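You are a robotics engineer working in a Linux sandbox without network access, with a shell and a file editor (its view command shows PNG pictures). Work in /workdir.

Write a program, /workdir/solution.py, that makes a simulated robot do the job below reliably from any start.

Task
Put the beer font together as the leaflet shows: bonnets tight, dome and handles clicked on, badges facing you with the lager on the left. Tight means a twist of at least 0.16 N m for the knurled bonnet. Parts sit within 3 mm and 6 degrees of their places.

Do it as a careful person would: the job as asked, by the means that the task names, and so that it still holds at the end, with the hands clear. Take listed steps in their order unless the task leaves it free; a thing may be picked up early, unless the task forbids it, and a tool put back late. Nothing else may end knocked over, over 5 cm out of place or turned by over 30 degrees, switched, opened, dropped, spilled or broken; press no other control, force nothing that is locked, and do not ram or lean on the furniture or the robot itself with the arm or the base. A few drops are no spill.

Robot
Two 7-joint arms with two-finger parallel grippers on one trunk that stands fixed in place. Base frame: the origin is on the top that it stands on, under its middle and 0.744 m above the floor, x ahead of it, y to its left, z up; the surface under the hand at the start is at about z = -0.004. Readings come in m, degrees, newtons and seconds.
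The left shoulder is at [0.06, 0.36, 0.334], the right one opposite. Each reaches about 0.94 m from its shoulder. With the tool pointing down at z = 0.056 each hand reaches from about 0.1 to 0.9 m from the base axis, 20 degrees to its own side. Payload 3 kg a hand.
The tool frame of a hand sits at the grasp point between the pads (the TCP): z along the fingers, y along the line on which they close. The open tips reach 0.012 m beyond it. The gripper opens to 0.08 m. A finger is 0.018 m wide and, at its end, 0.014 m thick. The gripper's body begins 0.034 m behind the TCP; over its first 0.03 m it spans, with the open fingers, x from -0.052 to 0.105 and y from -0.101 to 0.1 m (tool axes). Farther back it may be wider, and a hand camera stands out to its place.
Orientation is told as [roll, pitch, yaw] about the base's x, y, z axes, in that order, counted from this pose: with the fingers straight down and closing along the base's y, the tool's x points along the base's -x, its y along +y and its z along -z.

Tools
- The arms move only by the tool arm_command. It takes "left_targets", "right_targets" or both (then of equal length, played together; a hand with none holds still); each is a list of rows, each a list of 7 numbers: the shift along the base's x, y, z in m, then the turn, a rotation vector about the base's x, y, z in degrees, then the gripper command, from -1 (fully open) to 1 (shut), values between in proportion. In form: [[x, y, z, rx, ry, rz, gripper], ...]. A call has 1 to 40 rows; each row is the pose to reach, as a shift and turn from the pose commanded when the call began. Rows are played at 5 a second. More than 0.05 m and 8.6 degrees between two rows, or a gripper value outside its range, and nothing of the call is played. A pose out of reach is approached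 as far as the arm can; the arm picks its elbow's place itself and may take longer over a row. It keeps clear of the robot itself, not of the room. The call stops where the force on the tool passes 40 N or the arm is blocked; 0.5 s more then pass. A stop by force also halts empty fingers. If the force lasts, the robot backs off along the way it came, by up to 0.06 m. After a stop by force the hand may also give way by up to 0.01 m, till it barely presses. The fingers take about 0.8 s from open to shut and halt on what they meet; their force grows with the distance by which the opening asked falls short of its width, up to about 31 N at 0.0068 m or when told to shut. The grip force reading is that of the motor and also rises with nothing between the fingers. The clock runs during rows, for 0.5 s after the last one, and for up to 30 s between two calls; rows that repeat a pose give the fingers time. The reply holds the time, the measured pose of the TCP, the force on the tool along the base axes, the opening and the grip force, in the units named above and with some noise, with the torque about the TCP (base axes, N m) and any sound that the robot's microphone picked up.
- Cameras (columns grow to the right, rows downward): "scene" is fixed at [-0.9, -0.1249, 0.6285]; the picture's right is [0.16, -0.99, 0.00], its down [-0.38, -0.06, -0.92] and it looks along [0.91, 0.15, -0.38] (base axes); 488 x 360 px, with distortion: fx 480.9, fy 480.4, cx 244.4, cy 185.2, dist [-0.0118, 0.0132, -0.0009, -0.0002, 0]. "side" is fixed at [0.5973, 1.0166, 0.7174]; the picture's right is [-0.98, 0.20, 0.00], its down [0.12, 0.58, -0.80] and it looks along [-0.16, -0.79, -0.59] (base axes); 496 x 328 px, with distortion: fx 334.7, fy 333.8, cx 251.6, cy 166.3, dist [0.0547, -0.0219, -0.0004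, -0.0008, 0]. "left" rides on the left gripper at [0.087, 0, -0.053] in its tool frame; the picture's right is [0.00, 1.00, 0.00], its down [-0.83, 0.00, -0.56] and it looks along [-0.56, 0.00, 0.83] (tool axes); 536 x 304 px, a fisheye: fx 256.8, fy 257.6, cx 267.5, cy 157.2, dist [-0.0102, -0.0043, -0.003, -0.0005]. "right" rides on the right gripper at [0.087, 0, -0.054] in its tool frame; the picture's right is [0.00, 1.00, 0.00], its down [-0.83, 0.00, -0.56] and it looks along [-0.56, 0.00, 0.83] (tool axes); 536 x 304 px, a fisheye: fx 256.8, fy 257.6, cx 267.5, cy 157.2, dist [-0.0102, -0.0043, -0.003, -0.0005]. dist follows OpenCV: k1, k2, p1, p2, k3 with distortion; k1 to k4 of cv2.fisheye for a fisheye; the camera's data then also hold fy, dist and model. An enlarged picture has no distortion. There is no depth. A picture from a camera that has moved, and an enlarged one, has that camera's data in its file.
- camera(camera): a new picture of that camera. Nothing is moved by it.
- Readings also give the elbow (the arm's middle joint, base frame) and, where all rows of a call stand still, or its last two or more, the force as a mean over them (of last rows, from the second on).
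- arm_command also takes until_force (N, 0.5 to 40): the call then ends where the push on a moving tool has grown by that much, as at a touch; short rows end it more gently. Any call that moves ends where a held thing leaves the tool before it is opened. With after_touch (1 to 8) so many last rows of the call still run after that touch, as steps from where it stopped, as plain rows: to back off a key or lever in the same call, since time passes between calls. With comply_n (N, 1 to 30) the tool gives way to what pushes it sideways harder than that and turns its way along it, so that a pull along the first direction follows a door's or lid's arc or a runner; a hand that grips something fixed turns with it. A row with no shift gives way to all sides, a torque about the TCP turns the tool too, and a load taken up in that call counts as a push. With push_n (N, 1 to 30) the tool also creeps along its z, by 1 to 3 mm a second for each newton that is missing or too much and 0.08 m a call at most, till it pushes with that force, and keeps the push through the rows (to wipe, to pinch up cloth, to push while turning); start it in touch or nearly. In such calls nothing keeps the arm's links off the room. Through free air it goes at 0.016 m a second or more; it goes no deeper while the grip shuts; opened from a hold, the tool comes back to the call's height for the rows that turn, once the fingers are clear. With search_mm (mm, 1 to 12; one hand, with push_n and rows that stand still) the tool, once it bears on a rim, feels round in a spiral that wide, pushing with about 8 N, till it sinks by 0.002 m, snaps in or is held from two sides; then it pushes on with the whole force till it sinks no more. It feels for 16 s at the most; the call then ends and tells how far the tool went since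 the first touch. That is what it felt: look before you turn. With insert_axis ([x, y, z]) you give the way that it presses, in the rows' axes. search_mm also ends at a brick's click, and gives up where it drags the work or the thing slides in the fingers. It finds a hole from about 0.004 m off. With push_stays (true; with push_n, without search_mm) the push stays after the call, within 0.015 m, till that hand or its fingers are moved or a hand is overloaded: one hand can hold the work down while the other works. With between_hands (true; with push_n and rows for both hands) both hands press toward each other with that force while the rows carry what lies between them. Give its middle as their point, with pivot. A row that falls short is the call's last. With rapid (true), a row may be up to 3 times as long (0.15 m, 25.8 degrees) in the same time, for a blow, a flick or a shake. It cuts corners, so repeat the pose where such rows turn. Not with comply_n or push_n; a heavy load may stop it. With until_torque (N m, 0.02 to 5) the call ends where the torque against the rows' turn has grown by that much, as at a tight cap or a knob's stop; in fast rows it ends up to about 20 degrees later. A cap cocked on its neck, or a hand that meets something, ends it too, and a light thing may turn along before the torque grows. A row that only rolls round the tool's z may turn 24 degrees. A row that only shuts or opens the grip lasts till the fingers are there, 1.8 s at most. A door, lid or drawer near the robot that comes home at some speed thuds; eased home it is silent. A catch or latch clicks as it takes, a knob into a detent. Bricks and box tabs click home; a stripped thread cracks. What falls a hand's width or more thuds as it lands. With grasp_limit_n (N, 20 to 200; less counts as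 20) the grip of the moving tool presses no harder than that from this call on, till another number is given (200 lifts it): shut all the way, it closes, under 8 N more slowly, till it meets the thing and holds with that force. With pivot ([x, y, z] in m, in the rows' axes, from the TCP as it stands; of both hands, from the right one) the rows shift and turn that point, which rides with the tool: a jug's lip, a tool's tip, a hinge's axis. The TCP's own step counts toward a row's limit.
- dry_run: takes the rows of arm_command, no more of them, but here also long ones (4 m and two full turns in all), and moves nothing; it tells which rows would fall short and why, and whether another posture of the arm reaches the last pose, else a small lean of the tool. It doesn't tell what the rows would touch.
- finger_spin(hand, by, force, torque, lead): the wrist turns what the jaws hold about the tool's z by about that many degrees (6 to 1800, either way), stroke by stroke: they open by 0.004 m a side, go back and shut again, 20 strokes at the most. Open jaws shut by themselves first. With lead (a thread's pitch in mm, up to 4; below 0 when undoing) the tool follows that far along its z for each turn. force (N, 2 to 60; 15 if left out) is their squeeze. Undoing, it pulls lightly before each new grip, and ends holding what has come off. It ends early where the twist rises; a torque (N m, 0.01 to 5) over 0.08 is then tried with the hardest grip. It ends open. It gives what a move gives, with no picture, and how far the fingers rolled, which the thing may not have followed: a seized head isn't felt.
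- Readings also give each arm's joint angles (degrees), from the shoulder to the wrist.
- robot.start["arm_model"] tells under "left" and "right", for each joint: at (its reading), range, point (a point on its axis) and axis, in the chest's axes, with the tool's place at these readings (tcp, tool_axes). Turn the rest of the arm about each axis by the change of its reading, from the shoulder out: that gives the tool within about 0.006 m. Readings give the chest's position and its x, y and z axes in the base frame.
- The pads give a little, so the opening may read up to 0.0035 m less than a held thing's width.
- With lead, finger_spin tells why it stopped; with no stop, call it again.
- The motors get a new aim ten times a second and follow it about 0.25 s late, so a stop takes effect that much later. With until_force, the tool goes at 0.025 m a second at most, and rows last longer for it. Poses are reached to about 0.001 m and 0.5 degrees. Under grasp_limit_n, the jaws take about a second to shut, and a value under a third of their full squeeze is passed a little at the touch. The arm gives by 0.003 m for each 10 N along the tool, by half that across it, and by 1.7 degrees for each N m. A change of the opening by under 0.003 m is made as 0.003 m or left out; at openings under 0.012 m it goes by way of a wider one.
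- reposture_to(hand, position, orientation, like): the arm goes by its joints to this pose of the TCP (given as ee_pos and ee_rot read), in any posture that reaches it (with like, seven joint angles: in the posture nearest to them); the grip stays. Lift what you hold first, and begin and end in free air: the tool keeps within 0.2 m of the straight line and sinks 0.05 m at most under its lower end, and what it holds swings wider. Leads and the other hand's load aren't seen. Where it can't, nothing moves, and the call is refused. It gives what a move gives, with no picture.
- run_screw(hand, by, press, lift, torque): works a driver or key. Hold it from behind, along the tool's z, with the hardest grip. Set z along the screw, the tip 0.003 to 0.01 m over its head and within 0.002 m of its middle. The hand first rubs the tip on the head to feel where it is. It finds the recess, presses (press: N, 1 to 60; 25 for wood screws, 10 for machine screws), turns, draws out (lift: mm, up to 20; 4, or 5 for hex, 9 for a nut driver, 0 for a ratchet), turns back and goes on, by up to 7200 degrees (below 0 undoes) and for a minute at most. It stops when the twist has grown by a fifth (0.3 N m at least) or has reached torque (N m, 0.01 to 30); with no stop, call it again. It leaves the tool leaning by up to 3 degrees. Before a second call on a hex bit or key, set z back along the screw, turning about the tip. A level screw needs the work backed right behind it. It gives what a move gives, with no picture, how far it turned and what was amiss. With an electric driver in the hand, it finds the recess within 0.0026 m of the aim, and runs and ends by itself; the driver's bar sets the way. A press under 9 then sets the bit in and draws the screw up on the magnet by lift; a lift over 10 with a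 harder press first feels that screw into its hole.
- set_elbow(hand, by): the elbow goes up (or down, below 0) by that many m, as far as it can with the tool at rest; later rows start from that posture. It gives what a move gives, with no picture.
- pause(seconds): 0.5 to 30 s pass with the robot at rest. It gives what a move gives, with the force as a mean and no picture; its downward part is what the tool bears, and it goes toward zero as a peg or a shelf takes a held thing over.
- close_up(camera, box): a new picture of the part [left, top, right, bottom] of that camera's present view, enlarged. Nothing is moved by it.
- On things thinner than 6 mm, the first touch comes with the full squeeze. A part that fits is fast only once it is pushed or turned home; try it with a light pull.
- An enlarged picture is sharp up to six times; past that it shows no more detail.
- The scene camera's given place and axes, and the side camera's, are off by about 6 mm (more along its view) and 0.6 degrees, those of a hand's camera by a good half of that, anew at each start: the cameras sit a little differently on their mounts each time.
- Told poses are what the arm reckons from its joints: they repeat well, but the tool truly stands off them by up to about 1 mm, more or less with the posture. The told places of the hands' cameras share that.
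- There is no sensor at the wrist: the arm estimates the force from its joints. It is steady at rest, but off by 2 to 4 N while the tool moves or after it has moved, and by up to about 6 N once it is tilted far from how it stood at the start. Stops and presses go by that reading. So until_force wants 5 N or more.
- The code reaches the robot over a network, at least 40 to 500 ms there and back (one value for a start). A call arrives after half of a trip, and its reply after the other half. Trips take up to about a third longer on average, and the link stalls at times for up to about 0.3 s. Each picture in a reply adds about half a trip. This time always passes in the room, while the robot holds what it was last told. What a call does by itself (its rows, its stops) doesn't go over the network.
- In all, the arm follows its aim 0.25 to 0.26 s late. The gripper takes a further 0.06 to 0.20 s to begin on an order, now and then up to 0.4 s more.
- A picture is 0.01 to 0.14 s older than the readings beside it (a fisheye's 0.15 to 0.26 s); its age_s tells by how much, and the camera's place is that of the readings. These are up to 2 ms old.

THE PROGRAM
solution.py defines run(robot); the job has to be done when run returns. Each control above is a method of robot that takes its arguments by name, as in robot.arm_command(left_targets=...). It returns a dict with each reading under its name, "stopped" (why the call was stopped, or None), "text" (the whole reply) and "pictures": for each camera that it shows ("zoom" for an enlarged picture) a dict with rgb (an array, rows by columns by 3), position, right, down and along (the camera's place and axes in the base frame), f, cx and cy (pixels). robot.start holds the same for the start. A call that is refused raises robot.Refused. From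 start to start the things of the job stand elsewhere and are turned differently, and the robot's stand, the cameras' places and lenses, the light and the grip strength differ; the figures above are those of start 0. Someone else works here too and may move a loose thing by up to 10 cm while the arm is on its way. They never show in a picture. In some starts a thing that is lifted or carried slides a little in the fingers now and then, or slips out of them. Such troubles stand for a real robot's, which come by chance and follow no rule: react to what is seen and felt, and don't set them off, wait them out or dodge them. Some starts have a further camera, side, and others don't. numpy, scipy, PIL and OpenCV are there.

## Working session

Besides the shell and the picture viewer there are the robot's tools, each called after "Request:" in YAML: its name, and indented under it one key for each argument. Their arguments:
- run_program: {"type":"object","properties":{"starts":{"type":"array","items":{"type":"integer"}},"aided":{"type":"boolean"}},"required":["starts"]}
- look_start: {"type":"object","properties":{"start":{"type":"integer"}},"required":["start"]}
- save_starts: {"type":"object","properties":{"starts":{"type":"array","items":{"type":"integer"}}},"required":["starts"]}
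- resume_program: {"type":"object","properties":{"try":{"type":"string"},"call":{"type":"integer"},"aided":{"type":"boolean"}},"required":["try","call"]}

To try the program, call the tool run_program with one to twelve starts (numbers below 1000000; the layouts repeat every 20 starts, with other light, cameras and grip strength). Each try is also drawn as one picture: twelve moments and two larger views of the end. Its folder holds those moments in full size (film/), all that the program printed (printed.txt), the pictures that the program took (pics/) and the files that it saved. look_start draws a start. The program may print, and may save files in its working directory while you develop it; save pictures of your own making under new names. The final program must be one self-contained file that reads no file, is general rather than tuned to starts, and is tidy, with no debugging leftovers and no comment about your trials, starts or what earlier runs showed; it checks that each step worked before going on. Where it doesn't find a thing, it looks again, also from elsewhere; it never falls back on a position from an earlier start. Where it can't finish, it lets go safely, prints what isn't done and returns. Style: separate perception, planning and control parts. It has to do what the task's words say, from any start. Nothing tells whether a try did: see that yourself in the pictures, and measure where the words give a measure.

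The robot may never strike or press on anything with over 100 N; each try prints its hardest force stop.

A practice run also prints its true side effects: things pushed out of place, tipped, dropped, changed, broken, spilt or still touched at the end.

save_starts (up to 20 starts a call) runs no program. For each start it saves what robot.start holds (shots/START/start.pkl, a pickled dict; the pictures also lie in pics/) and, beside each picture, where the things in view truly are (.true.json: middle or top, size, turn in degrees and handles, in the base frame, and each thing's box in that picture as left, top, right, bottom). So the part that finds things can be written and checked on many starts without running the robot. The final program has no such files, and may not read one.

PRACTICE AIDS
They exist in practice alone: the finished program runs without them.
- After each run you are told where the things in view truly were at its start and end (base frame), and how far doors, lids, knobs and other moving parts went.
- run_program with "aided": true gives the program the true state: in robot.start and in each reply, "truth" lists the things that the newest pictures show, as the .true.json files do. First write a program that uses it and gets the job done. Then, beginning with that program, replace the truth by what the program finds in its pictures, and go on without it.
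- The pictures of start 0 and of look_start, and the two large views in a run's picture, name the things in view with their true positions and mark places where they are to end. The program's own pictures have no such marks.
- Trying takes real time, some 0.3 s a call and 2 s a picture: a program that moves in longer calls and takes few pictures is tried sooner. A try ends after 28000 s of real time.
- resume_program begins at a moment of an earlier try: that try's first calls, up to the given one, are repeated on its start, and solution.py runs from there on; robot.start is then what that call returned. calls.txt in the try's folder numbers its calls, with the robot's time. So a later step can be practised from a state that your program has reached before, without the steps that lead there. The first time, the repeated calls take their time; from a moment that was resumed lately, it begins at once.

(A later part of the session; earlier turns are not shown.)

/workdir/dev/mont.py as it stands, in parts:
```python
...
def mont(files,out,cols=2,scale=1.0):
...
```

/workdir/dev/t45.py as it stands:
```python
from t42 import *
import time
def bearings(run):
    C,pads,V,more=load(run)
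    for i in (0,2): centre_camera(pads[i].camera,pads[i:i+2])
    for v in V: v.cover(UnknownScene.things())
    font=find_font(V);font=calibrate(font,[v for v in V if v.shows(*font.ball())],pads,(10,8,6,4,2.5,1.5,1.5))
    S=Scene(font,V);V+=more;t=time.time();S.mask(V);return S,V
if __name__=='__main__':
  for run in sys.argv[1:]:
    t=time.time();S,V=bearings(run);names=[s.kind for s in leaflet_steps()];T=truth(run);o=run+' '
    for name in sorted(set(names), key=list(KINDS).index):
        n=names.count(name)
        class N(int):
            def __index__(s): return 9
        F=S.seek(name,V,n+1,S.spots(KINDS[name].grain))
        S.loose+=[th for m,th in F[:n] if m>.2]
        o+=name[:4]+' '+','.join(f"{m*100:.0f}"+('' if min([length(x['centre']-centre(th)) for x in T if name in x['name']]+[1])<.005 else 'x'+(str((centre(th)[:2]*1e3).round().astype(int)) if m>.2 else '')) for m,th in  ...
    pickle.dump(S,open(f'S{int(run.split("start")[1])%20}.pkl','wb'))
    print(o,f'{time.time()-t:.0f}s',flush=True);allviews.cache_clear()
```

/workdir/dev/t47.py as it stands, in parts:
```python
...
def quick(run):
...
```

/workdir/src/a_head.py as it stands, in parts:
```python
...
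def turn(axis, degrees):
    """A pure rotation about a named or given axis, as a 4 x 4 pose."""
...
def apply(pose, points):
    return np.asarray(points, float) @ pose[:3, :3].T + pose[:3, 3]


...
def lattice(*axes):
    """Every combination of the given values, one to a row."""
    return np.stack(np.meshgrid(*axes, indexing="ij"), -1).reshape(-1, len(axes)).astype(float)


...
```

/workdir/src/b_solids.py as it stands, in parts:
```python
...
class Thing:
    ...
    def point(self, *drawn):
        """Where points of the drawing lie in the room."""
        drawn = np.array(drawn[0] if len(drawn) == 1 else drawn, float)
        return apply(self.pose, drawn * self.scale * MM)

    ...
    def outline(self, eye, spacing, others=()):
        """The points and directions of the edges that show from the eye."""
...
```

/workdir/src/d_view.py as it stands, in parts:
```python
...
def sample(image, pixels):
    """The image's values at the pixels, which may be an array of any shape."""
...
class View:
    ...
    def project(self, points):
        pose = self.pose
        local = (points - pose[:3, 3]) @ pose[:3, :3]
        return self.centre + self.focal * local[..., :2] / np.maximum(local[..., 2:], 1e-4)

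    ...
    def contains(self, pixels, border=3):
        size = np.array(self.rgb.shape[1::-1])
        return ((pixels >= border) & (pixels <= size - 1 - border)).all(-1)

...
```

```bash
cd /workdir; cat src/a_head.py src/c_parts.py src/d_view.py src/e_fit.py
```

```text
"""Assembles the beer font in the order of its leaflet.

The file has five parts: geometry, shapes, perception, planning and control, then the job.
Lengths are in metres and angles in degrees, but for the shapes, which are drawn in millimetres.
"""
import contextlib
import copy
import functools
import itertools
import math
from typing import NamedTuple

import cv2
import numpy as np
from scipy.linalg import block_diag
from scipy.sparse.csgraph import dijkstra
from scipy.spatial.distance import cdist
from scipy.spatial.transform import Rotation

MM = 0.001
UP = np.array([0.0, 0.0, 1.0])
DOWNWARD = np.diag([-1.0, 1, -1, 1])
CHANCE = np.random.default_rng(0)


# ======================================================================================
# Geometry
# ======================================================================================

def shift(x, y=None, z=None):
    """A pure translation, as a 4 x 4 pose."""
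    pose = np.eye(4)
    pose[:3, 3] = x if y is None else (x, y, z)
    return pose


def turn(axis, degrees):
    """A pure rotation about a named or given axis, as a 4 x 4 pose."""
    if isinstance(axis, str):
        axis = np.eye(3)["xyz".index(axis)]
    pose = np.eye(4)
    pose[:3, :3] = cv2.Rodrigues(unit(np.asarray(axis, float)) * math.radians(degrees))[0]
    return pose


def inverse(pose):
    result = np.eye(4)
    result[:3, :3] = pose[:3, :3].T
    result[:3, 3] = -pose[:3, :3].T @ pose[:3, 3]
    return result


def apply(pose, points):
    return np.asarray(points, float) @ pose[:3, :3].T + pose[:3, 3]


def length(vectors):
    return np.linalg.norm(vectors, axis=-1)


def unit(vectors):
    return vectors / np.maximum(length(vectors), 1e-12)[..., None]


def nudged(pose, step):
    """The pose shifted by step[:3] and turned about its own origin by step[3:6] (radians)."""
    result = pose.copy()
    result[:3, :3] = cv2.Rodrigues(np.array(step[3:6], float))[0] @ pose[:3, :3]
    result[:3, 3] += step[:3]
    return result


def difference(start, end):
    """The step for which nudged(start, step) is end."""
    spin = Rotation.from_matrix(end[:3, :3] @ start[:3, :3].T).as_rotvec()
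    return np.concatenate([end[:3, 3] - start[:3, 3], spin])


def angle_between(a, b):
    return math.degrees(math.acos(np.clip(unit(a) @ unit(b), -1, 1)))


def heading(vector):
    return math.degrees(math.atan2(vector[1], vector[0]))


def wrapped(degrees):
    return (degrees + 180) % 360 - 180


def lattice(*axes):
    """Every combination of the given values, one to a row."""
    return np.stack(np.meshgrid(*axes, indexing="ij"), -1).reshape(-1, len(axes)).astype(float)


def span(reach, step):
    """Evenly spaced values from -reach to reach, zero among them."""
    count = int(round(reach / step))
    return np.arange(-count, count + 1) * step


# The font stands on the origin of its drawing. Its taps point along -x, and +y is on the left.
SIDES = {"left": 1, "right": -1}
PLATE_TOP, RACK_TOP, COLUMN_TOP, SLOT_TOP, TAP_TOP = 6.2, 9.5, 234.0, 222.0, 211.7
TRAY_X, TAP_X, TAP_Y = -105.0, -75.0, 62.0


def walls(x, y, thickness, height, pose=None, outlined=False):
    """Four walls whose outer faces lie so far from their middle."""
    return [Block(xs, ys, (1, height), pose=pose, outlined=outlined) for side in (1, -1)
            for xs, ys in (((side * (x - thickness), side * x), (-y, y)),
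                           ((-x, x), (side * (y - thickness), side * y)))]


def frame_shape(outlined):
    """The low frame on the font's plate in which the tray sits."""
    return walls(49, 94, 3, 11, shift(TRAY_X, 0, 0), outlined)


def tap_shape(pose=None):
    return Lathe([(5.5, 138), (8.4, 180), (14, 180), (14, 201.4), (12, 201.4), (12, TAP_TOP)],
                 [(12, TAP_TOP), (9.9, TAP_TOP), (14, 201.4)], pose)


def font_shape():
    solids = [Block((-165, 45), (-110, 110), (0.3, 4.5)),
              Block((-162, 42), (-107, 107), (4.5, PLATE_TOP), outlined=False),
              *frame_shape(False),
              Lathe([(36, 5), (36, 10), (25, 18), (25, COLUMN_TOP)],
                    [(25, COLUMN_TOP), (21.9, COLUMN_TOP)]),
              Lathe([(17, -100), (19, -98), (19, 98), (17, 100)],
                    pose=shift(0, 0, 190) @ turn("x", 90))]
    for side in SIDES.values():
        solids += [Block((-7.6, 7.6), (side * 32.4, side * 91.6), (205, SLOT_TOP)),
                   tap_shape(shift(TAP_X, side * TAP_Y, 0)),
                   Lathe([(8, TAP_X), (8, 0)], pose=shift(0, side * TAP_Y, 190) @ turn("y", 90))]
        solids += [Lathe([(3.5, 5), (3.5, 6.4)], [(3.5, 6.4)], shift(x, side * 95, 0), False)
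                   for x in (-35, 30)]
    return solids


def rack_shape():
    solids = [Block((-60, 60), (-115, 115), (0, RACK_TOP), rim=True)]
    solids += [Block((-42, -28), (y - 29, y + 29), (RACK_TOP, 22), outlined=False)
               for y in (-50, 50)]
    solids += [Lathe([(r, RACK_TOP), (r, 17)], [(r, 17), (r - 3.7, 17)], shift(35, y, 0))
               for r, y in ((15.8, 85), (15.8, 30), (13.2, -30), (13.2, -85))]
    return solids


def leaflet_shape():
    return [Block((0, 185), (-202, 202), (0, 1)),
            Block((0, 2), (-202, 202), (0, 290), pose=turn("y", 27)),
            Block((132, 185), (-190, 190), (1, 250), outlined=False)]


def tray_shape():
    corners = np.array([(45.3, 90.5), (-45.3, 90.5), (-45.3, -90.5), (45.3, -90.5)])
    rims = [[(*a, z), (*b, z)] for a, b in zip(corners, np.roll(corners, 1, 0)) for z in (0, 22.7)]
    ledges = [[(-42, y, 16), (42, y, 16)] for y in (-81.1, 81.1)]
    return [Block((-45, 45), (-90, 90), (0, 2), outlined=False), *walls(45, 90, 2.7, 22.5),
            Lines(rims + ledges)]


def grid_shape():
    slots = [[(-32, y, 3.5), (32, y, 3.5)] for y in np.outer((1, -1), 16.1 + 9.53 * np.arange(7)).flat]
    return [Block((-41, 41), (-86, 86), (0, 3.5)), Lathe([(8, 3.5), (8, 19.6)], [(8, 19.6)]),
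            Lines(slots)]


def seal_shape(width=15.4):
    """A seal, which fingers can squeeze to a smaller width along y."""
    return [Lathe([(7.7, 0), (7.7, 9)], [(7.7, 9), (3.8, 9)], np.diag([1, width / 15.4, 1, 1]))]


class Kind:
    """What is known of a kind of thing.

    Its colour is a range each of redness, yellowness and brightness, and shows at the probes.
    It is sought in steps of grain. Each rest is a way to lie on a level top, with the turn about
    the vertical after which it looks the same; the usual rests come first. With hollow, the middle
    of its top shows dark.
    """

    def __init__(self, solids, colour, probes, grain, rests, usual=1, hollow=False):
        self.solids, self.colour, self.probes = solids, colour, np.array(probes, float)
        self.grain, self.rests, self.usual, self.hollow = grain * MM, rests, usual, hollow


def upright(period=0):
    return np.eye(4), period


def lying(radius, middle, tilt=90):
    return shift(0, 0, radius) @ turn("y", tilt) @ shift(0, 0, -middle), 180


def upturned(height, period=0):
    return shift(0, 0, height) @ turn("y", 180), period


BLACK = ((-0.25, 0.33), (-0.3, 0.38), (0, 0.55))
HOLE = ((-0.5, 1.0), (-0.5, 1.0), (0, 0.42))
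PAPER = ((-0.1, 0.1), (-0.1, 0.1), (0.6, 9))
WHITE = ((-0.15, 0.19), (-0.15, 0.21), (0.68, 9))
STEEL = ((-0.2, 0.17), (-0.2, 0.3), (0.4, 9))
RED = ((0.58, 9), (-0.7, 9), (0.3, 9))
COPPER = ((0.32, 1.3), (0, 9), (0.4, 9))
YELLOW = ((0, 0.75), (0.55, 9), (0.7, 9))
GREEN = ((-9, -0.03), (0.1, 9), (0.25, 9))
BADGE = [Block((-4, 4), (-25.9, 25.9), (0, 57.8), rim=True)]

# Things are sought in this order, so that the plainer ones keep their places from the others.
KINDS = {
    "plate": Kind([Block((-105, 105), (-110, 110), (0.3, 4.5))], BLACK,
                  lattice((0, -80, 80), (0, -80, 80), [5]), 8, [upright(90)]),
    "grid": Kind(grid_shape(), BLACK, lattice((0, -36, 36), (0, -80, 80), [3]), 6, [upright(180)]),
    "tray": Kind(tray_shape(), STEEL, lattice((0, -25, 25), (0, -65, 65), [8]), 6, [upright(180)]),
    "dome": Kind([Lathe([(20.5, 0), (20.5, 8.3), (26, 8.3), (26, 19.2), (20, 23), (11, 26.5),
                         (0, 28)], [(26, 19.2)])], COPPER,
                 lattice((0, -12, 12), (0, -12, 12), [20]), 3, [upright(), lying(26, 14), upturned(28)]),
    "lager badge": Kind(BADGE, YELLOW, lattice([0], (0, -20, 20), (50, 25)), 3,
                        [upright(180), lying(4, 29)]),
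    "cider badge": Kind(BADGE, GREEN, lattice([0], (0, -20, 20), (50, 25)), 3,
                        [upright(180), lying(4, 29)]),
    "seal": Kind(seal_shape(), RED, lattice((4, -4), (4, -4), [9]), 1.6,
                 [upright(), lying(7.7, 4.5)]),
    "bonnet": Kind([Lathe([(17, 0), (17, 14.7)], [(17, 14.7), (6.8, 14.7)])], STEEL,
                   lattice((-8.5, 8.5), (-8.5, 8.5), [13]), 2.2,
                   [upright(), lying(17, 7.4), upturned(14.7)], hollow=True),
    "piston": Kind([Lathe([(8, 0), (8, 15), (6, 15), (6, 48), (5.3, 50)], [(5.3, 50), (8, 15)])],
                   WHITE, lattice([0], [0], (25, 5, 14, 36, 46)), 2.6,
                   [upright(), lying(7.4, 25, 93.5), upturned(50)], 2),
    "handle": Kind([Lathe([(10.45, 0), (10.45, 18), (12.7, 65.4), (7.8, 71.8)], [(7.8, 71.8)])],
                   BLACK, lattice([0], [0], (36, 6, 20, 52, 65)), 2.8,
                   [upright(), lying(12.4, 36, 87), upturned(72)], 2),
}

# The hand is drawn in the tool frame.
HAND_BODY = [Block((-23, 23), (-101, 101), (-65, -34)), Block((-32, 32), (-101, 101), (-105, -65)),
             Block((-24, 24), (-90, 90), (-145, -105)), Block((-54, -23), (-18, 18), (-92, -50)),
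             Block((32, 72), (-8, 8), (-112, -75)), Block((72, 112), (-16, 16), (-98, -64)),
             Block((72, 105), (-16, 16), (-64, -48))]
PAD_MIDDLE, PAD_HALF, PAD_GIVE = 3.2, 8.8, 2.4


def finger_shape(opening):
    half = opening / MM / 2
    return [Block((-x, x), (side * (half + inner), side * (half + outer)), zs)
            for side in (1, -1)
            for x, inner, outer, zs in ((PAD_HALF, 0, 14, (-5.6, 12)), (10, 6, 20, (-16, -5.6)),
                                        (10.5, 11, 27, (-34, -16)))]


def pad_edges(opening, side):
    """The edges of a finger's pad that the hand's own camera sees."""
    ends = np.array([[(8.8, 9.1, -5), (8.8, 9.1, 8.5)], [(8.8, 0, -5.4), (8.8, 9, -5.4)],
                     [(8.8, 0, 9.9), (8.8, 8, 9.9)], [(-8, 8.1, -5.4), (8, 8.1, -5.4)],
                     [(-8.8, 0, -5.4), (-8.8, 7, -5.4)]]) + [0, opening / MM / 2, 0]
    return Lines(ends * [1, side, 1])


FEET = np.array([(60, 360, 0), (60, -360, 0)])


def stand_shape():
    """The fixed parts of the robot, in the base frame: its mast and the feet of its arms."""
    solids = [Lathe([(58, -12), (58, 60), (45, 60), (45, 95)], pose=shift(-15, 0, 0)),
              Block((-140, 62), (-32, 32), (88, 120)),
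              Lathe([(27, 0), (27, 900)], pose=shift(-24, 0, 100) @ turn("y", -11))]
    for foot in map(shift, FEET):
        solids += [Block((-150, 97), (-93, 93), (-12, 1), pose=foot),
                   Block((-155, -20), (-92, 92), (0, 75), pose=foot),
                   Lathe([(82, 0), (74, 50), (60, 140), (58, 215)], pose=foot)]
    return solids


def berth_shape():
    """The room around the feet of the arms that the robot keeps its hands out of."""
    return [Lathe([(70, 18), (90, 24), (101, 34), (101, 152), (80, 168), (80, 215)], pose=shift(foot))
            for foot in FEET]


# ======================================================================================
# Perception
# ======================================================================================

def sample(image, pixels):
    """The image's values at the pixels, which may be an array of any shape."""
    flat = np.ascontiguousarray(pixels, np.float32).reshape(-1, 2)
    padded = np.resize(flat, (len(flat) // 1024 + 1, 1024, 2))
    values = cv2.remap(image, padded, None, cv2.INTER_LINEAR, borderMode=cv2.BORDER_REPLICATE)
    values = values.reshape(-1, *image.shape[2:])[:len(flat)]
    return values.reshape(*pixels.shape[:-1], *image.shape[2:])


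class View:
    """An enlarged picture, which is free of distortion, with the pose of its camera."""

    def __init__(self, picture, camera, tool, opening):
        self.rgb = picture["rgb"]
        self.focal = picture["f"]
        self.centre = np.array([picture["cx"], picture["cy"]])
        self.told = shift(picture["position"])
        axes = np.column_stack([picture["right"], picture["down"], picture["along"]])
        self.told[:3, :3] = Rotation.from_matrix(axes).as_matrix()
        self.camera, self.tool, self.opening = camera, tool, opening
        self.hand = [Thing("hand", finger_shape(opening) + HAND_BODY[:1], tool)]
        self.levels, self.fields = [], {}
        self.smooth = cv2.blur(self.rgb, (3, 3))
        self.light = np.clip(np.percentile(self.smooth[::4, ::4, 0], 70), 110, 190)
        self.clear = np.ones(self.rgb.shape[:2], np.float32)

    @property
    def pose(self):
        return self.told @ self.camera.correction

    @property
    def eye(self):
        return self.pose[:3, 3]

    def project(self, points):
        pose = self.pose
        local = (points - pose[:3, 3]) @ pose[:3, :3]
        return self.centre + self.focal * local[..., :2] / np.maximum(local[..., 2:], 1e-4)

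    def rays(self, pixels):
        flat = (np.asarray(pixels, float) - self.centre) / self.focal
        return np.concatenate([flat, np.ones_like(flat[..., :1])], -1) @ self.pose[:3, :3].T

    def at_height(self, pixels, height):
        rays = self.rays(pixels)
        return self.eye + rays * ((height - self.eye[2]) / np.minimum(rays[..., 2:], -1e-3))

    def contains(self, pixels, border=3):
        size = np.array(self.rgb.shape[1::-1])
        return ((pixels >= border) & (pixels <= size - 1 - border)).all(-1)

    def shows(self, middle, radius):
        return self.contains(self.project(middle), -radius / self.pixel_size(middle))

    def cover(self, things):
        """Leaves out the parts of the picture that these things fill."""
        for thing in things:
            for solid in thing.solids:
                points = thing.point(apply(solid.pose, solid.surface(25)))
                points = points[apply(inverse(self.pose), points)[:, 2] > 0.02]
                if len(points):
                    hull = cv2.convexHull(self.project(points).astype(np.int32))
                    cv2.fillConvexPoly(self.clear, hull, 0)
        self.fields.clear()

    def cover_edges(self, things):
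        """Leaves out the edges of these things, so that they do not pass for those of others."""
        for thing in things:
            points = self.outline(thing, 0.003)[0]
            for point, pixel in zip(points, self.project(points).round().astype(int)):
                cv2.circle(self.clear, pixel, round(0.0025 / self.pixel_size(point)), 0, -1)
        self.fields.clear()

    def seen(self, pixels):
        return sample(self.clear, pixels) * self.contains(pixels)

    def pixel_size(self, point):
        return max(apply(inverse(self.pose), point)[2], 0.03) / self.focal

    def normals(self, points, along):
        """The unit normals, in the picture, of edges through the points."""
        step = unit(self.project(points + along * 1e-4) - self.project(points))
        return np.stack([-step[:, 1], step[:, 0]], 1)

    def level(self, index):
        """The picture halved so many times, its dark tones stretched and its colours deepened."""
        if not self.levels:
            tones = 26 * np.sqrt(self.rgb.astype(np.float32) + 20)
            hues = cv2.GaussianBlur(tones - tones.mean(2, keepdims=True), (0, 0), 1.0)
            self.levels.append(cv2.GaussianBlur(tones, (0, 0), 0.7) + 2 * hues)
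        while len(self.levels) <= index:
            self.levels.append(cv2.pyrDown(self.levels[-1]))
        return self.levels[index]

    def tinted(self, points, colour):
        """For each point: whether it has a colour in that range, and whether it is seen at all."""
        pixels = self.project(points)
        seen = self.seen(pixels) > 0.9
        red, green, blue = ((5.0 + sample(self.smooth, pixels[seen])) / self.camera.cast).T
        found = np.stack([np.log(red / green), np.log(green / blue),
                          np.maximum(red, green) / self.light], 1)
        result = np.array([seen, seen], float)
        low, high = np.transpose(colour)
        result[0, seen] = ((found > low) & (found < high)).all(1)
        return result

    def field(self, index):
        """For each pixel of a level: the doubled direction of its edge, and whether it counts."""
        if index not in self.fields:
            dx = cv2.Scharr(self.level(index), cv2.CV_32F, 1, 0, scale=1 / 32)
            dy = cv2.Scharr(self.level(index), cv2.CV_32F, 0, 1, scale=1 / 32)
            xx, yy, xy = (dx * dx).sum(2), (dy * dy).sum(2), (dx * dy).sum(2)
            energy = xx + yy
            floor = (2 * np.median(energy) + 0.5 * cv2.GaussianBlur(energy, (0, 0), 3)
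                     + (self.level(index).mean(2) / 85) ** 3)
            gain = 0.8 / (energy + floor) + 0.5 / (energy + floor + 1500)
            edges = np.dstack([(xx - yy) * gain, 2 * xy * gain])
            edges -= 0.7 * cv2.GaussianBlur(edges, (0, 0), 8)  # wood grain runs one way all over
            counts = np.pad(self.clear[::2 ** index, ::2 ** index][1:-1, 1:-1], 1)[..., None]
            self.fields[index] = np.dstack([edges * counts, counts])
        return self.fields[index]

    def agreement(self, points, along, offsets, tolerance):
        """For each offset: how much of the edges the picture bears out, and how much it shows."""
        index = int(np.clip(math.log2(tolerance / self.pixel_size(points.mean(0))) + 0.5, 0, 5))
        nx, ny = self.normals(points, along).T
        weight = length(np.cross(along, unit(points - self.eye)))
        wanted = (np.stack([nx * nx - ny * ny, 2 * nx * ny, 1 + 0 * nx]) * weight).T
        local = (apply(inverse(self.pose), points).T.astype(np.float32)[:, None]
                 + (offsets @ self.pose[:3, :3]).T.astype(np.float32)[:, :, None])
        focal, cx, cy = np.float32([self.focal, *self.centre]) / 2 ** index
        gain = focal / np.maximum(local[2], 1e-3)
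        found = cv2.remap(self.field(index), local[0] * gain + cx, local[1] * gain + cy,
                          cv2.INTER_LINEAR)
        sums = np.einsum("opc,pc->co", found, wanted.astype(np.float32))
        return np.array([sums[0] + sums[1], sums[2]])

    def snap(self, points, along, reach):
        """Finds the picture's edge near each point: its pixel, its normal and a weight."""
        reach = max(reach / self.pixel_size(points.mean(0)), 2.0)
        index = int(np.clip(math.log2(reach / 5), 0, 4))
        stride = 2 ** index
        steps = span(reach / stride + 2, 1.0)
        pixels, normals = self.project(points), self.normals(points, along)
        across = pixels[:, None] / stride + steps[:, None] * normals[:, None]
        sideways = span(2, 1.0)[:, None, None, None] * (normals[:, None, ::-1] * [1, -1])
        colours = sample(self.level(index), across + sideways).mean(0)
        slope = length(colours[:, 2:] - colours[:, :-2]) / 2
        before, here, after = slope[:, :-2], slope[:, 1:-1], slope[:, 2:]
        nearness = np.exp(-(steps[2:-2] * stride / reach) ** 2)
        merit = np.where((here >= before) & (here > after), here / (here + 15) * nearness, 0)
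        pick = np.arange(len(points)), merit.argmax(1)
        before, here, after = before[pick], here[pick], after[pick]
        fine = np.clip(0.5 * (after - before) / np.maximum(2 * here - before - after, 1e-6), -1, 1)
        found = pixels + ((steps[2:-2][pick[1]] + fine) * stride)[:, None] * normals
        weight = (merit[pick] > 0) * here ** 2 / (here ** 2 + 36) * self.seen(found)
        return found, normals, weight

    def edge_planes(self, points, along, reach):
        """The planes through the eye and the edges found near the points, with weights."""
        found, normals, weight = self.snap(points, along, reach)
        planes = np.cross(self.rays(found), self.rays(found + normals[:, ::-1] * [1, -1]))
        return unit(planes), weight

    def outline(self, thing, spacing, others=()):
        points, along = thing.outline(self.eye, spacing, [*others, *self.hand])
        inside = self.contains(self.project(points))
        return points[inside], along[inside]


def match(thing, views, offsets, tolerance, others=(), samples=400):
    """From 0 to 1, how well the views show the thing's edges, for each offset from its place."""
    middle, radius = thing.ball()
    sums, most = np.zeros((2, len(offsets))), 1
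    for view in views:
        rows = np.flatnonzero(view.contains(view.project(middle + offsets),
                                            -0.4 * radius / view.pixel_size(middle)))
        if not len(rows):
            continue
        points, along = thing.outline(view.eye, max(1.3 * tolerance, radius / 16),
                                      [*others, *view.hand])
        if len(points):
            some = np.linspace(0, len(points) - 1, min(samples, len(points))).astype(int)
            for part in np.array_split(rows, len(rows) // 4000 + 1):
                sums[:, part] += view.agreement(points[some], along[some], offsets[part], tolerance)
            most = max(most, len(some))
    return sums[0] / (sums[1] + 0.2 * most)


def grade(thing, views, tolerance, others=()):
    """From 0 to 1, how well the views show the thing's edges. Its worst side counts for more."""
    middle, radius = thing.ball()
    sums, most = np.zeros((2, 4)), 60
    for view in views:
        if not view.shows(middle, 0.4 * radius):
            continue
        points, along = thing.outline(view.eye, radius / 20, [*others, *view.hand])
        outward = np.cross(along, points - view.eye)
        outward *= np.sign((outward * (points - middle)).sum(1))[:, None]
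        across = np.cross(unit(middle - view.eye), thing.pose[:3, 1])
        sides = np.round(np.arctan2(outward @ across, outward @ thing.pose[:3, 1]) * 2 / math.pi) % 4
        for side in np.unique(sides):
            sums[:, int(side)] += view.agreement(points[sides == side], along[sides == side],
                                                 np.zeros((1, 3)), tolerance)[:, 0]
        most = max(most, len(points))
    overall = sums[0].sum() / (sums[1].sum() + most * min(0.05 * len(views), 0.5))
    return 0.6 * overall + 0.4 * ((sums[0] + 4 * overall) / (sums[1] + 4)).min()


def grades(thing, views, others=()):
    """The thing's grades in close views, from the finest tolerance to a coarse one."""
    finest = 0.0003 + 0.003 * thing.ball()[1]
    return np.array([grade(thing, views, finest * times, others) for times in (1, 2, 4)])


def best_match(guesses, views, offsets, tolerance, others=(), toll=0.0):
    """The guess, shifted by one of the offsets, that the views bear out best.

    The toll is taken off the score for each metre of the shift.
    """
    scores = np.array([match(guess, views, offsets, tolerance, others) for guess in guesses])
    guess, offset = np.unravel_index((scores - toll * length(offsets)).argmax(), scores.shape)
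    return guesses[guess].at(shift(offsets[offset]) @ guesses[guess].pose)


def freedom(millimetres, degrees=0, percent=0.0, axes=DOWNWARD):
    """How far a thing may be from its guess: along and about the axes of a pose, and in size."""
    spread = np.diag([*np.broadcast_to(millimetres, 3) * MM,
                      *np.radians(np.broadcast_to(degrees, 3)), percent / 100])
    return block_diag(axes[:3, :3], axes[:3, :3], 1) @ spread


def edge_errors(thing, view, reach, others):
    """How far the thing's edges lie from those in a view.

    Returns the errors, their weights, the size of a pixel, and how the errors change with the
    thing's pose and size (7 columns) and with the camera's pose on its mount (6 columns).
    """
    points, along = view.outline(thing, thing.ball()[1] / 36, others)
    if len(points) < 4:
        return None
    planes, weight = view.edge_planes(points, along, reach)
    lever, ray, axes = points - thing.origin, points - view.eye, view.pose[:3, :3]
    return ((ray * planes).sum(1), weight, np.full(len(ray), view.pixel_size(points.mean(0))),
            np.column_stack([planes, np.cross(lever, planes), (lever * planes).sum(1)]),
            -np.hstack([planes @ axes, np.cross(ray, planes) @ axes]))


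def robust_step(errors, weight, pixel, effect, reach, state):
    """The step that best removes the errors, for unknowns that should each stay within 1 of 0."""
    step = np.zeros(len(state))
    for share in (1, 0.7, 0.5, 0.35, 0.25, 0.25):
        spread = np.maximum(share * reach, 0.6 * pixel)
        trust = 0.2 * weight / (spread * (1 + ((errors + effect @ step) / spread) ** 2)) ** 2
        step = np.linalg.solve(effect.T @ (effect * trust[:, None]) + np.eye(len(state)),
                               -effect.T @ (errors * trust) - state)
    return step


def fit(thing, views, spread, reaches, others=()):
    """The thing with its edges drawn onto those of the views, over shrinking reaches (mm)."""
    views = [view for view in views if view.shows(*thing.ball())]
    state, scale = np.zeros(7), thing.scale
    for reach in np.array(reaches) * MM:
        terms = [edge_errors(thing, view, reach, others) for view in views]
        if not any(terms):
            break
        errors, weight, pixel, effect, _ = map(np.concatenate, zip(*filter(None, terms)))
        step = robust_step(errors, weight, pixel, effect @ spread, reach, state)
        state += step
        thing = thing.at(nudged(thing.pose, spread @ step), scale * (1 + spread[6] @ state))
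    return thing


def pads_in(view):
    return Thing("pads", [pad_edges(view.opening, side) for side in (1, -1)], view.tool)


def finger_colours(view, side, depths, offsets):
    """The colours on a finger's flank, so far (mm) behind its pad's face, for each offset."""
    flank = lattice([PAD_HALF], side * (view.opening / MM / 2 + np.array(depths)), range(-4, 8))
    return 5.0 + sample(view.smooth, view.project(apply(view.tool, flank * MM) + offsets[:, None]))


def pad_match(view, side, offsets):
    """For each offset, how well a view shows the edges of a dark pad on a white finger."""
    white, dark = (finger_colours(view, side, depths, offsets) for depths in ((10, 12), (3, 8)))
    pad = Thing("pad", [pad_edges(view.opening, side)], view.tool)
    return match(pad, [view], offsets, 0.0008) + 0.3 * np.log(white / dark).mean((1, 2))


def centre_camera(camera, views):
    """Sets a camera's place on its mount, and its white, by a view of each of its fingers."""
    pads, axes, fingers = pads_in(views[0]), views[0].told[:3, :3], list(zip(views, (1, -1)))
    offsets = lattice(span(0.012, 0.0008), span(0.012, 0.0008), span(0.018, 0.0015)) @ axes.T
    offset = offsets[np.min([pad_match(*finger, offsets) for finger in fingers], 0).argmax()]
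    offset = fit(pads.at(shift(offset) @ pads.pose), views, freedom(3), (1, 0.5)).origin - pads.origin
    camera.correction = shift(-offset @ axes)
    white = np.median([finger_colours(*finger, [11.5], offset[None]) for finger in fingers], (0, 1, 2))
    camera.cast = white / white.max()


def calibrate(font, font_views, pad_views, reaches):
    """Fits the font's pose and size together with the cameras' poses on their mounts."""
    cameras = list(dict.fromkeys(view.camera for view in font_views))
    spread = block_diag(freedom(20, (0, 0, 10), 10), *[freedom(3, 0.5)[:6, :6]] * len(cameras))
    state = np.zeros(len(spread))
    for reach in np.array(reaches) * MM:
        terms = []
        for view in font_views + pad_views:
            of_font = view in font_views
            found = (edge_errors(font, view, reach, ()) if of_font
                     else edge_errors(pads_in(view), view, 0.0006, ()))
            if found:
                effect = [found[3] * of_font] + [found[4] * (c is view.camera) for c in cameras]
                terms.append((found[0], found[1] * (1 if of_font else 5), found[2],
                              np.hstack(effect) @ spread))
        step = robust_step(*map(np.concatenate, zip(*terms)), reach, state)
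        state += step
        step = spread @ step
        font = font.at(nudged(font.pose, step), font.scale * (1 + step[6]))
        for camera, change in zip(cameras, step[7:].reshape(-1, 6)):
            camera.correction = camera.correction @ nudged(np.eye(4), change)
    return font
```

```bash
cd /workdir/dev; export OMP_NUM_THREADS=1; ls Q*.pkl; time python t47.py
```

```text
Q030_start19.pkl
Q033_start23.pkl
Q033_start24.pkl
[array([1.  , 0.85, 0.61]), array([1.  , 0.75, 0.65])]
[array([-0.08, -0.1 ,  0.96]), array([-0.07, -0.09,  1.01]), array([-0.23,  0.05,  1.14]), array([-0.08, -0.11,  1.01]), array([-0.09, -0.11,  0.96])]
[array([1.  , 0.9 , 0.74]), array([0.96, 1.  , 0.99])]
[array([-0.11, -0.09,  1.05]), array([-0.11, -0.1 ,  1.1 ]), array([-0.1 , -0.07,  1.07]), array([-0.11, -0.09,  1.07]), array([0.07, 0.1 , 1.12])]
[array([1.  , 0.8 , 0.58]), array([1.  , 0.91, 0.82])]
[array([-0.06, -0.18,  1.07]), array([-0.05, -0.17,  1.07]), array([-0.06, -0.18,  1.16]), array([0.01, 0.02, 1.08]), array([-0.06, -0.18,  1.13])]
real	0m0.936s
user	0m0.830s
sys	0m0.104s
```

View /workdir/v/a.png

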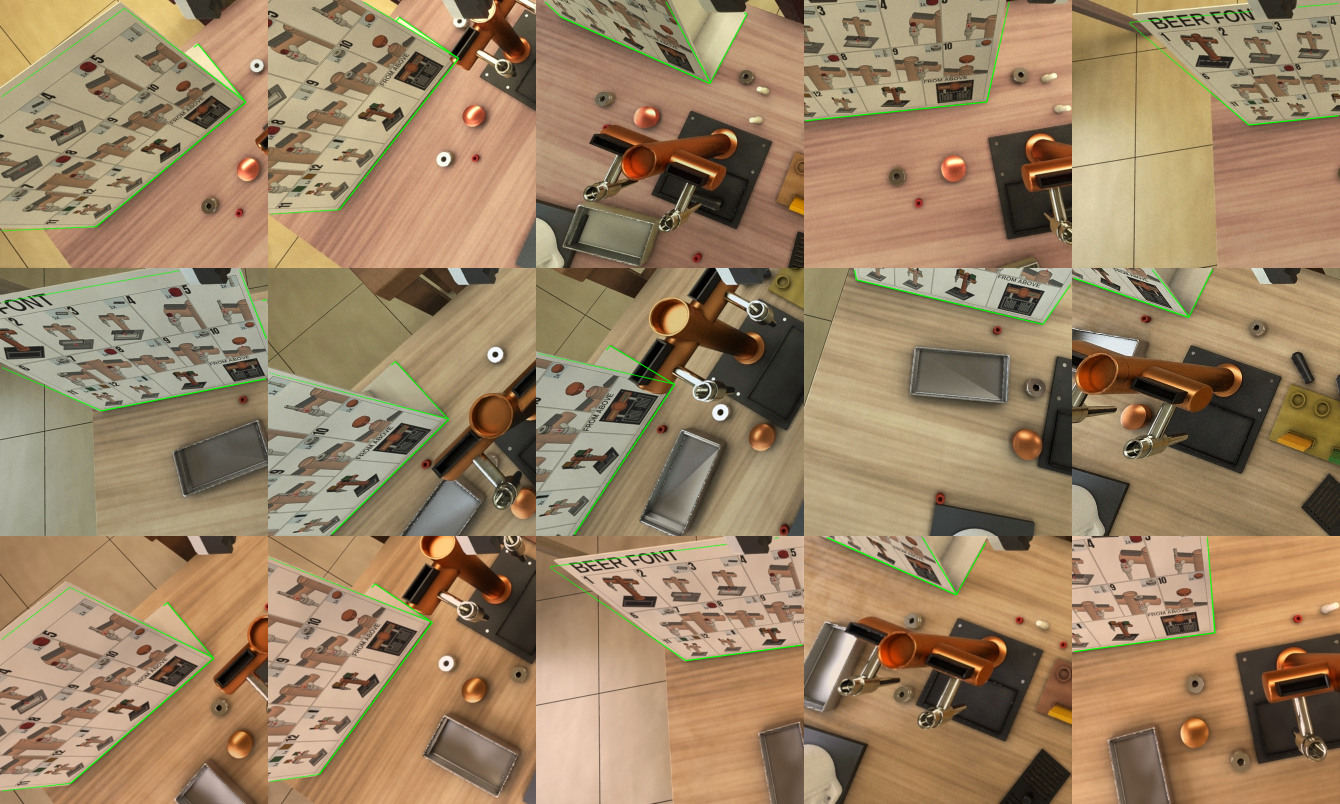

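```bash
cd /workdir/dev; export OMP_NUM_THREADS=1; cat > t48.py <<'E'
from t47 import *
ims=[]
for run in ('033_start24','033_start23','030_start19'):
    font,l,pads,V,more=quick(run)
    W=sorted(V,key=lambda v:-len(v.outline(l,.01)[0]))[:3]
    for v in W:
        zs=np.arange(330,-20,-1.);ys=np.arange(220,-220,-1.)
        P=lattice([0],ys,zs);P=l.point(apply(turn('y',27),P))
        px=v.project(P);im=sample(v.rgb,px)*v.contains(px)[:,None];im=np.ascontiguousarray(im.reshape(len(ys),len(zs),3).transpose(1,0,2)).astype(np.uint8)
        for z in range(0,330,50): cv2.line(im,(0,330-z),(10,330-z),(0,255,0),1)
        ims.append(im)
mont(ims,'../v/a.png',3)
E
python t48.py; cat ../src/b_solids.py
```

```text
# ======================================================================================
# Shapes
# ======================================================================================

def line_points(a, b, spacing):
    """Points along a straight edge, with the edge's direction at each."""
    count = int(round(length(b - a) / spacing))
    points = a + ((np.arange(count) + 0.5) / max(count, 1))[:, None] * (b - a)
    return points, np.tile(unit(b - a), (count, 1))


class Lathe:
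    """A body of revolution about z, from (radius, height) pairs. Rings are visible creases."""

    def __init__(self, profile, rings=(), pose=None, outlined=True):
        self.profile = np.array(profile, float)
        self.rings = rings
        self.pose = np.eye(4) if pose is None else pose
        self.into = np.linalg.inv(self.pose)
        self.outlined = outlined
        self.cones = [(*a, *b) for a, b in zip(self.profile, self.profile[1:]) if b[1] > a[1]]

    @staticmethod
    def circle(radius, height, spacing):
        angles = np.linspace(0, 2 * math.pi, max(12, int(2 * math.pi * radius / spacing)), False)
        outward = np.stack([np.cos(angles), np.sin(angles), 0 * angles], 1)
        return outward * radius + height * UP, np.cross(UP, outward), outward

    def edges(self, eye, spacing):
        """Yields the points and directions of the edges that may show from the eye."""
        for radius, height in self.rings:
            yield self.circle(radius, height, spacing)[:2]
        if not self.outlined:
            return
        closed = np.vstack([[0, self.profile[0, 1]], self.profile, [0, self.profile[-1, 1]]])
        for before, corner, after in zip(closed, closed[1:], closed[2:]):
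            if corner[0] > 0 and tuple(corner) not in self.rings:
                points, along, outward = self.circle(*corner, spacing)
                faces = [((outward * side[1] - UP * side[0]) * (eye - points)).sum(1) > 0
                         for side in (corner - before, after - corner)]
                yield points[faces[0] != faces[1]], along[faces[0] != faces[1]]
        for r0, z0, r1, z1 in self.cones:
            cosine = (r0 + (r1 - r0) * (eye[2] - z0) / (z1 - z0)) / max(length(eye[:2]), 1e-6)
            for sign in (-1, 1) if abs(cosine) < 1 else ():
                angle = math.atan2(eye[1], eye[0]) + sign * math.acos(cosine)
                outward = np.array([math.cos(angle), math.sin(angle), 0])
                yield line_points(outward * r0 + UP * z0, outward * r1 + UP * z1, spacing)

    def hides(self, points, eye, skin):
        """Which points have this body, grown by skin, between them and the eye."""
        hidden = np.zeros(len(points), bool)
        ray = eye - points
        rise = np.where(np.abs(ray[:, 2]) < 1e-9, 1e-9, ray[:, 2])
        for r0, z0, r1, z1 in self.cones:
            ends = (np.array([[z0 - skin], [z1 + skin]]) - points[:, 2]) / rise
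            first, last = np.maximum(ends.min(0), 0), np.minimum(ends.max(0), 1)
            slope = (r1 - r0) / (z1 - z0)
            radius, growth = r0 + skin + slope * (points[:, 2] - z0), slope * rise
            a = (ray[:, :2] ** 2).sum(1) - growth ** 2
            b = (ray[:, :2] * points[:, :2]).sum(1) - radius * growth
            c = (points[:, :2] ** 2).sum(1) - radius ** 2
            for t in (first, last, np.clip(-b / np.maximum(a, 1e-9), first, last)):
                hidden |= (first < last) & (a * t * t + 2 * b * t + c < 0)
        return hidden

    def distance(self, points):
        radius, height = length(points[:, :2]), points[:, 2]
        nearest = np.full(len(points), np.inf)
        for r0, z0, r1, z1 in self.cones:
            level = np.clip(height, z0, z1)
            aside = np.maximum(radius - r0 - (r1 - r0) * (level - z0) / (z1 - z0), 0)
            nearest = np.minimum(nearest, np.hypot(aside, height - level))
        return nearest

    def corners(self):
        radius = self.profile[:, 0].max()
        return lattice((-radius, radius), (-radius, radius), self.profile[[0, -1], 1])

    def surface(self, spacing):
        levels = [np.linspace((r0, z0), (r1, z1), int((z1 - z0) / spacing) + 2)
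                  for r0, z0, r1, z1 in self.cones]
        return np.vstack([self.circle(*level, spacing)[0]
                          for level in np.unique(np.vstack(levels), axis=0)])


class Block:
    """A box between two values on each axis. With rim, the edges of its top always show."""

    def __init__(self, xs, ys, zs, rim=False, pose=None, outlined=True):
        self.bounds = np.sort(np.array([xs, ys, zs], float), 1).T
        self.rim = rim
        self.pose = np.eye(4) if pose is None else pose
        self.into = inverse(self.pose)
        self.outlined = outlined

    def edges(self, eye, spacing):
        facing = np.array([eye < self.bounds[0], eye > self.bounds[1]])
        for (along, u, v), i, j in itertools.product(((0, 1, 2), (1, 0, 2), (2, 0, 1)),
                                                     (0, 1), (0, 1)):
            on_rim = self.rim and along != 2 and j == 1
            if on_rim or (self.outlined and facing[i, u] != facing[j, v]):
                ends = self.bounds.copy()
                ends[:, u], ends[:, v] = self.bounds[i, u], self.bounds[j, v]
                yield line_points(ends[0], ends[1], spacing)

    def hides(self, points, eye, skin):
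        ray = eye - points
        grown = self.bounds + np.array([[-skin], [skin]])
        ends = (grown[:, None] - points) / np.where(np.abs(ray) < 1e-9, 1e-9, ray)
        return np.maximum(ends.min(0).max(1), 0) < np.minimum(ends.max(0).min(1), 1)

    def distance(self, points):
        return length(points - np.clip(points, *self.bounds))

    def corners(self):
        return lattice(*self.bounds.T)

    def surface(self, spacing):
        points = lattice(*(np.linspace(a, b, int((b - a) / spacing) + 2) for a, b in self.bounds.T))
        return points[(points[:, None] == self.bounds).any((1, 2))]


class Lines:
    """Straight edges that show on a body, each given by its two ends. They take up no room."""

    def __init__(self, ends):
        self.ends = np.array(ends, float)
        self.pose = self.into = np.eye(4)

    def edges(self, eye, spacing):
        return [line_points(a, b, spacing) for a, b in self.ends]

    def hides(self, points, eye, skin):
        return np.zeros(len(points), bool)

    def distance(self, points):
        return np.full(len(points), np.inf)

    def corners(self):
        return self.ends.reshape(-1, 3)

    def surface(self, spacing):
        return self.corners()


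def placed(solid, pose):
    """A copy of a solid, moved by a pose."""
    result = copy.copy(solid)
    result.pose, result.into = pose @ solid.pose, solid.into @ inverse(pose)
    return result


class Thing:
    """A list of solids at a pose in the room and at some scale."""

    def __init__(self, kind, solids, pose, scale=1.0):
        self.kind, self.solids, self.pose, self.scale = kind, solids, pose, scale

    @property
    def origin(self):
        return self.pose[:3, 3]

    @property
    def axis(self):
        return self.pose[:3, 2]

    def at(self, pose, scale=None):
        return Thing(self.kind, self.solids, pose, scale or self.scale)

    def point(self, *drawn):
        """Where points of the drawing lie in the room."""
        drawn = np.array(drawn[0] if len(drawn) == 1 else drawn, float)
        return apply(self.pose, drawn * self.scale * MM)

    def frame(self, x, y, z):
        return self.pose @ shift(np.array([x, y, z]) * self.scale * MM)

    def drawn(self, points):
        """Where points of the room lie in the drawing."""
        return apply(inverse(self.pose), points) / (self.scale * MM)

    def corners(self):
        return self.point(np.vstack([apply(s.pose, s.corners()) for s in self.solids]))

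    def surface(self, spacing):
        return self.point(np.vstack([apply(s.pose, s.surface(spacing / MM)) for s in self.solids]))

    def ball(self):
        """The middle and radius of a ball that holds the thing."""
        corners = self.corners()
        middle = (corners.min(0) + corners.max(0)) / 2
        return middle, length(corners - middle).max()

    def distance(self, points):
        drawn = self.drawn(points)
        return np.min([s.distance(apply(s.into, drawn)) for s in self.solids],
                      0) * self.scale * MM

    def hides(self, points, eye, skin=-0.1):
        drawn, eye = self.drawn(points), self.drawn(eye)
        return np.any([s.hides(apply(s.into, drawn), apply(s.into, eye), skin)
                       for s in self.solids], 0)

    def outline(self, eye, spacing, others=()):
        """The points and directions of the edges that show from the eye."""
        points, along = [np.zeros((0, 3))], [np.zeros((0, 3))]
        for solid in self.solids:
            for edge in solid.edges(apply(solid.into, self.drawn(eye)), spacing / MM):
                points.append(self.point(apply(solid.pose, edge[0])))
                along.append(edge[1] @ (self.pose @ solid.pose)[:3, :3].T)
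        points, along = np.vstack(points), np.vstack(along)
        hidden = self.hides(points, eye)
        for other in others:
            hidden |= other.hides(points, eye, skin=0.5)
        return points[~hidden], along[~hidden]
```

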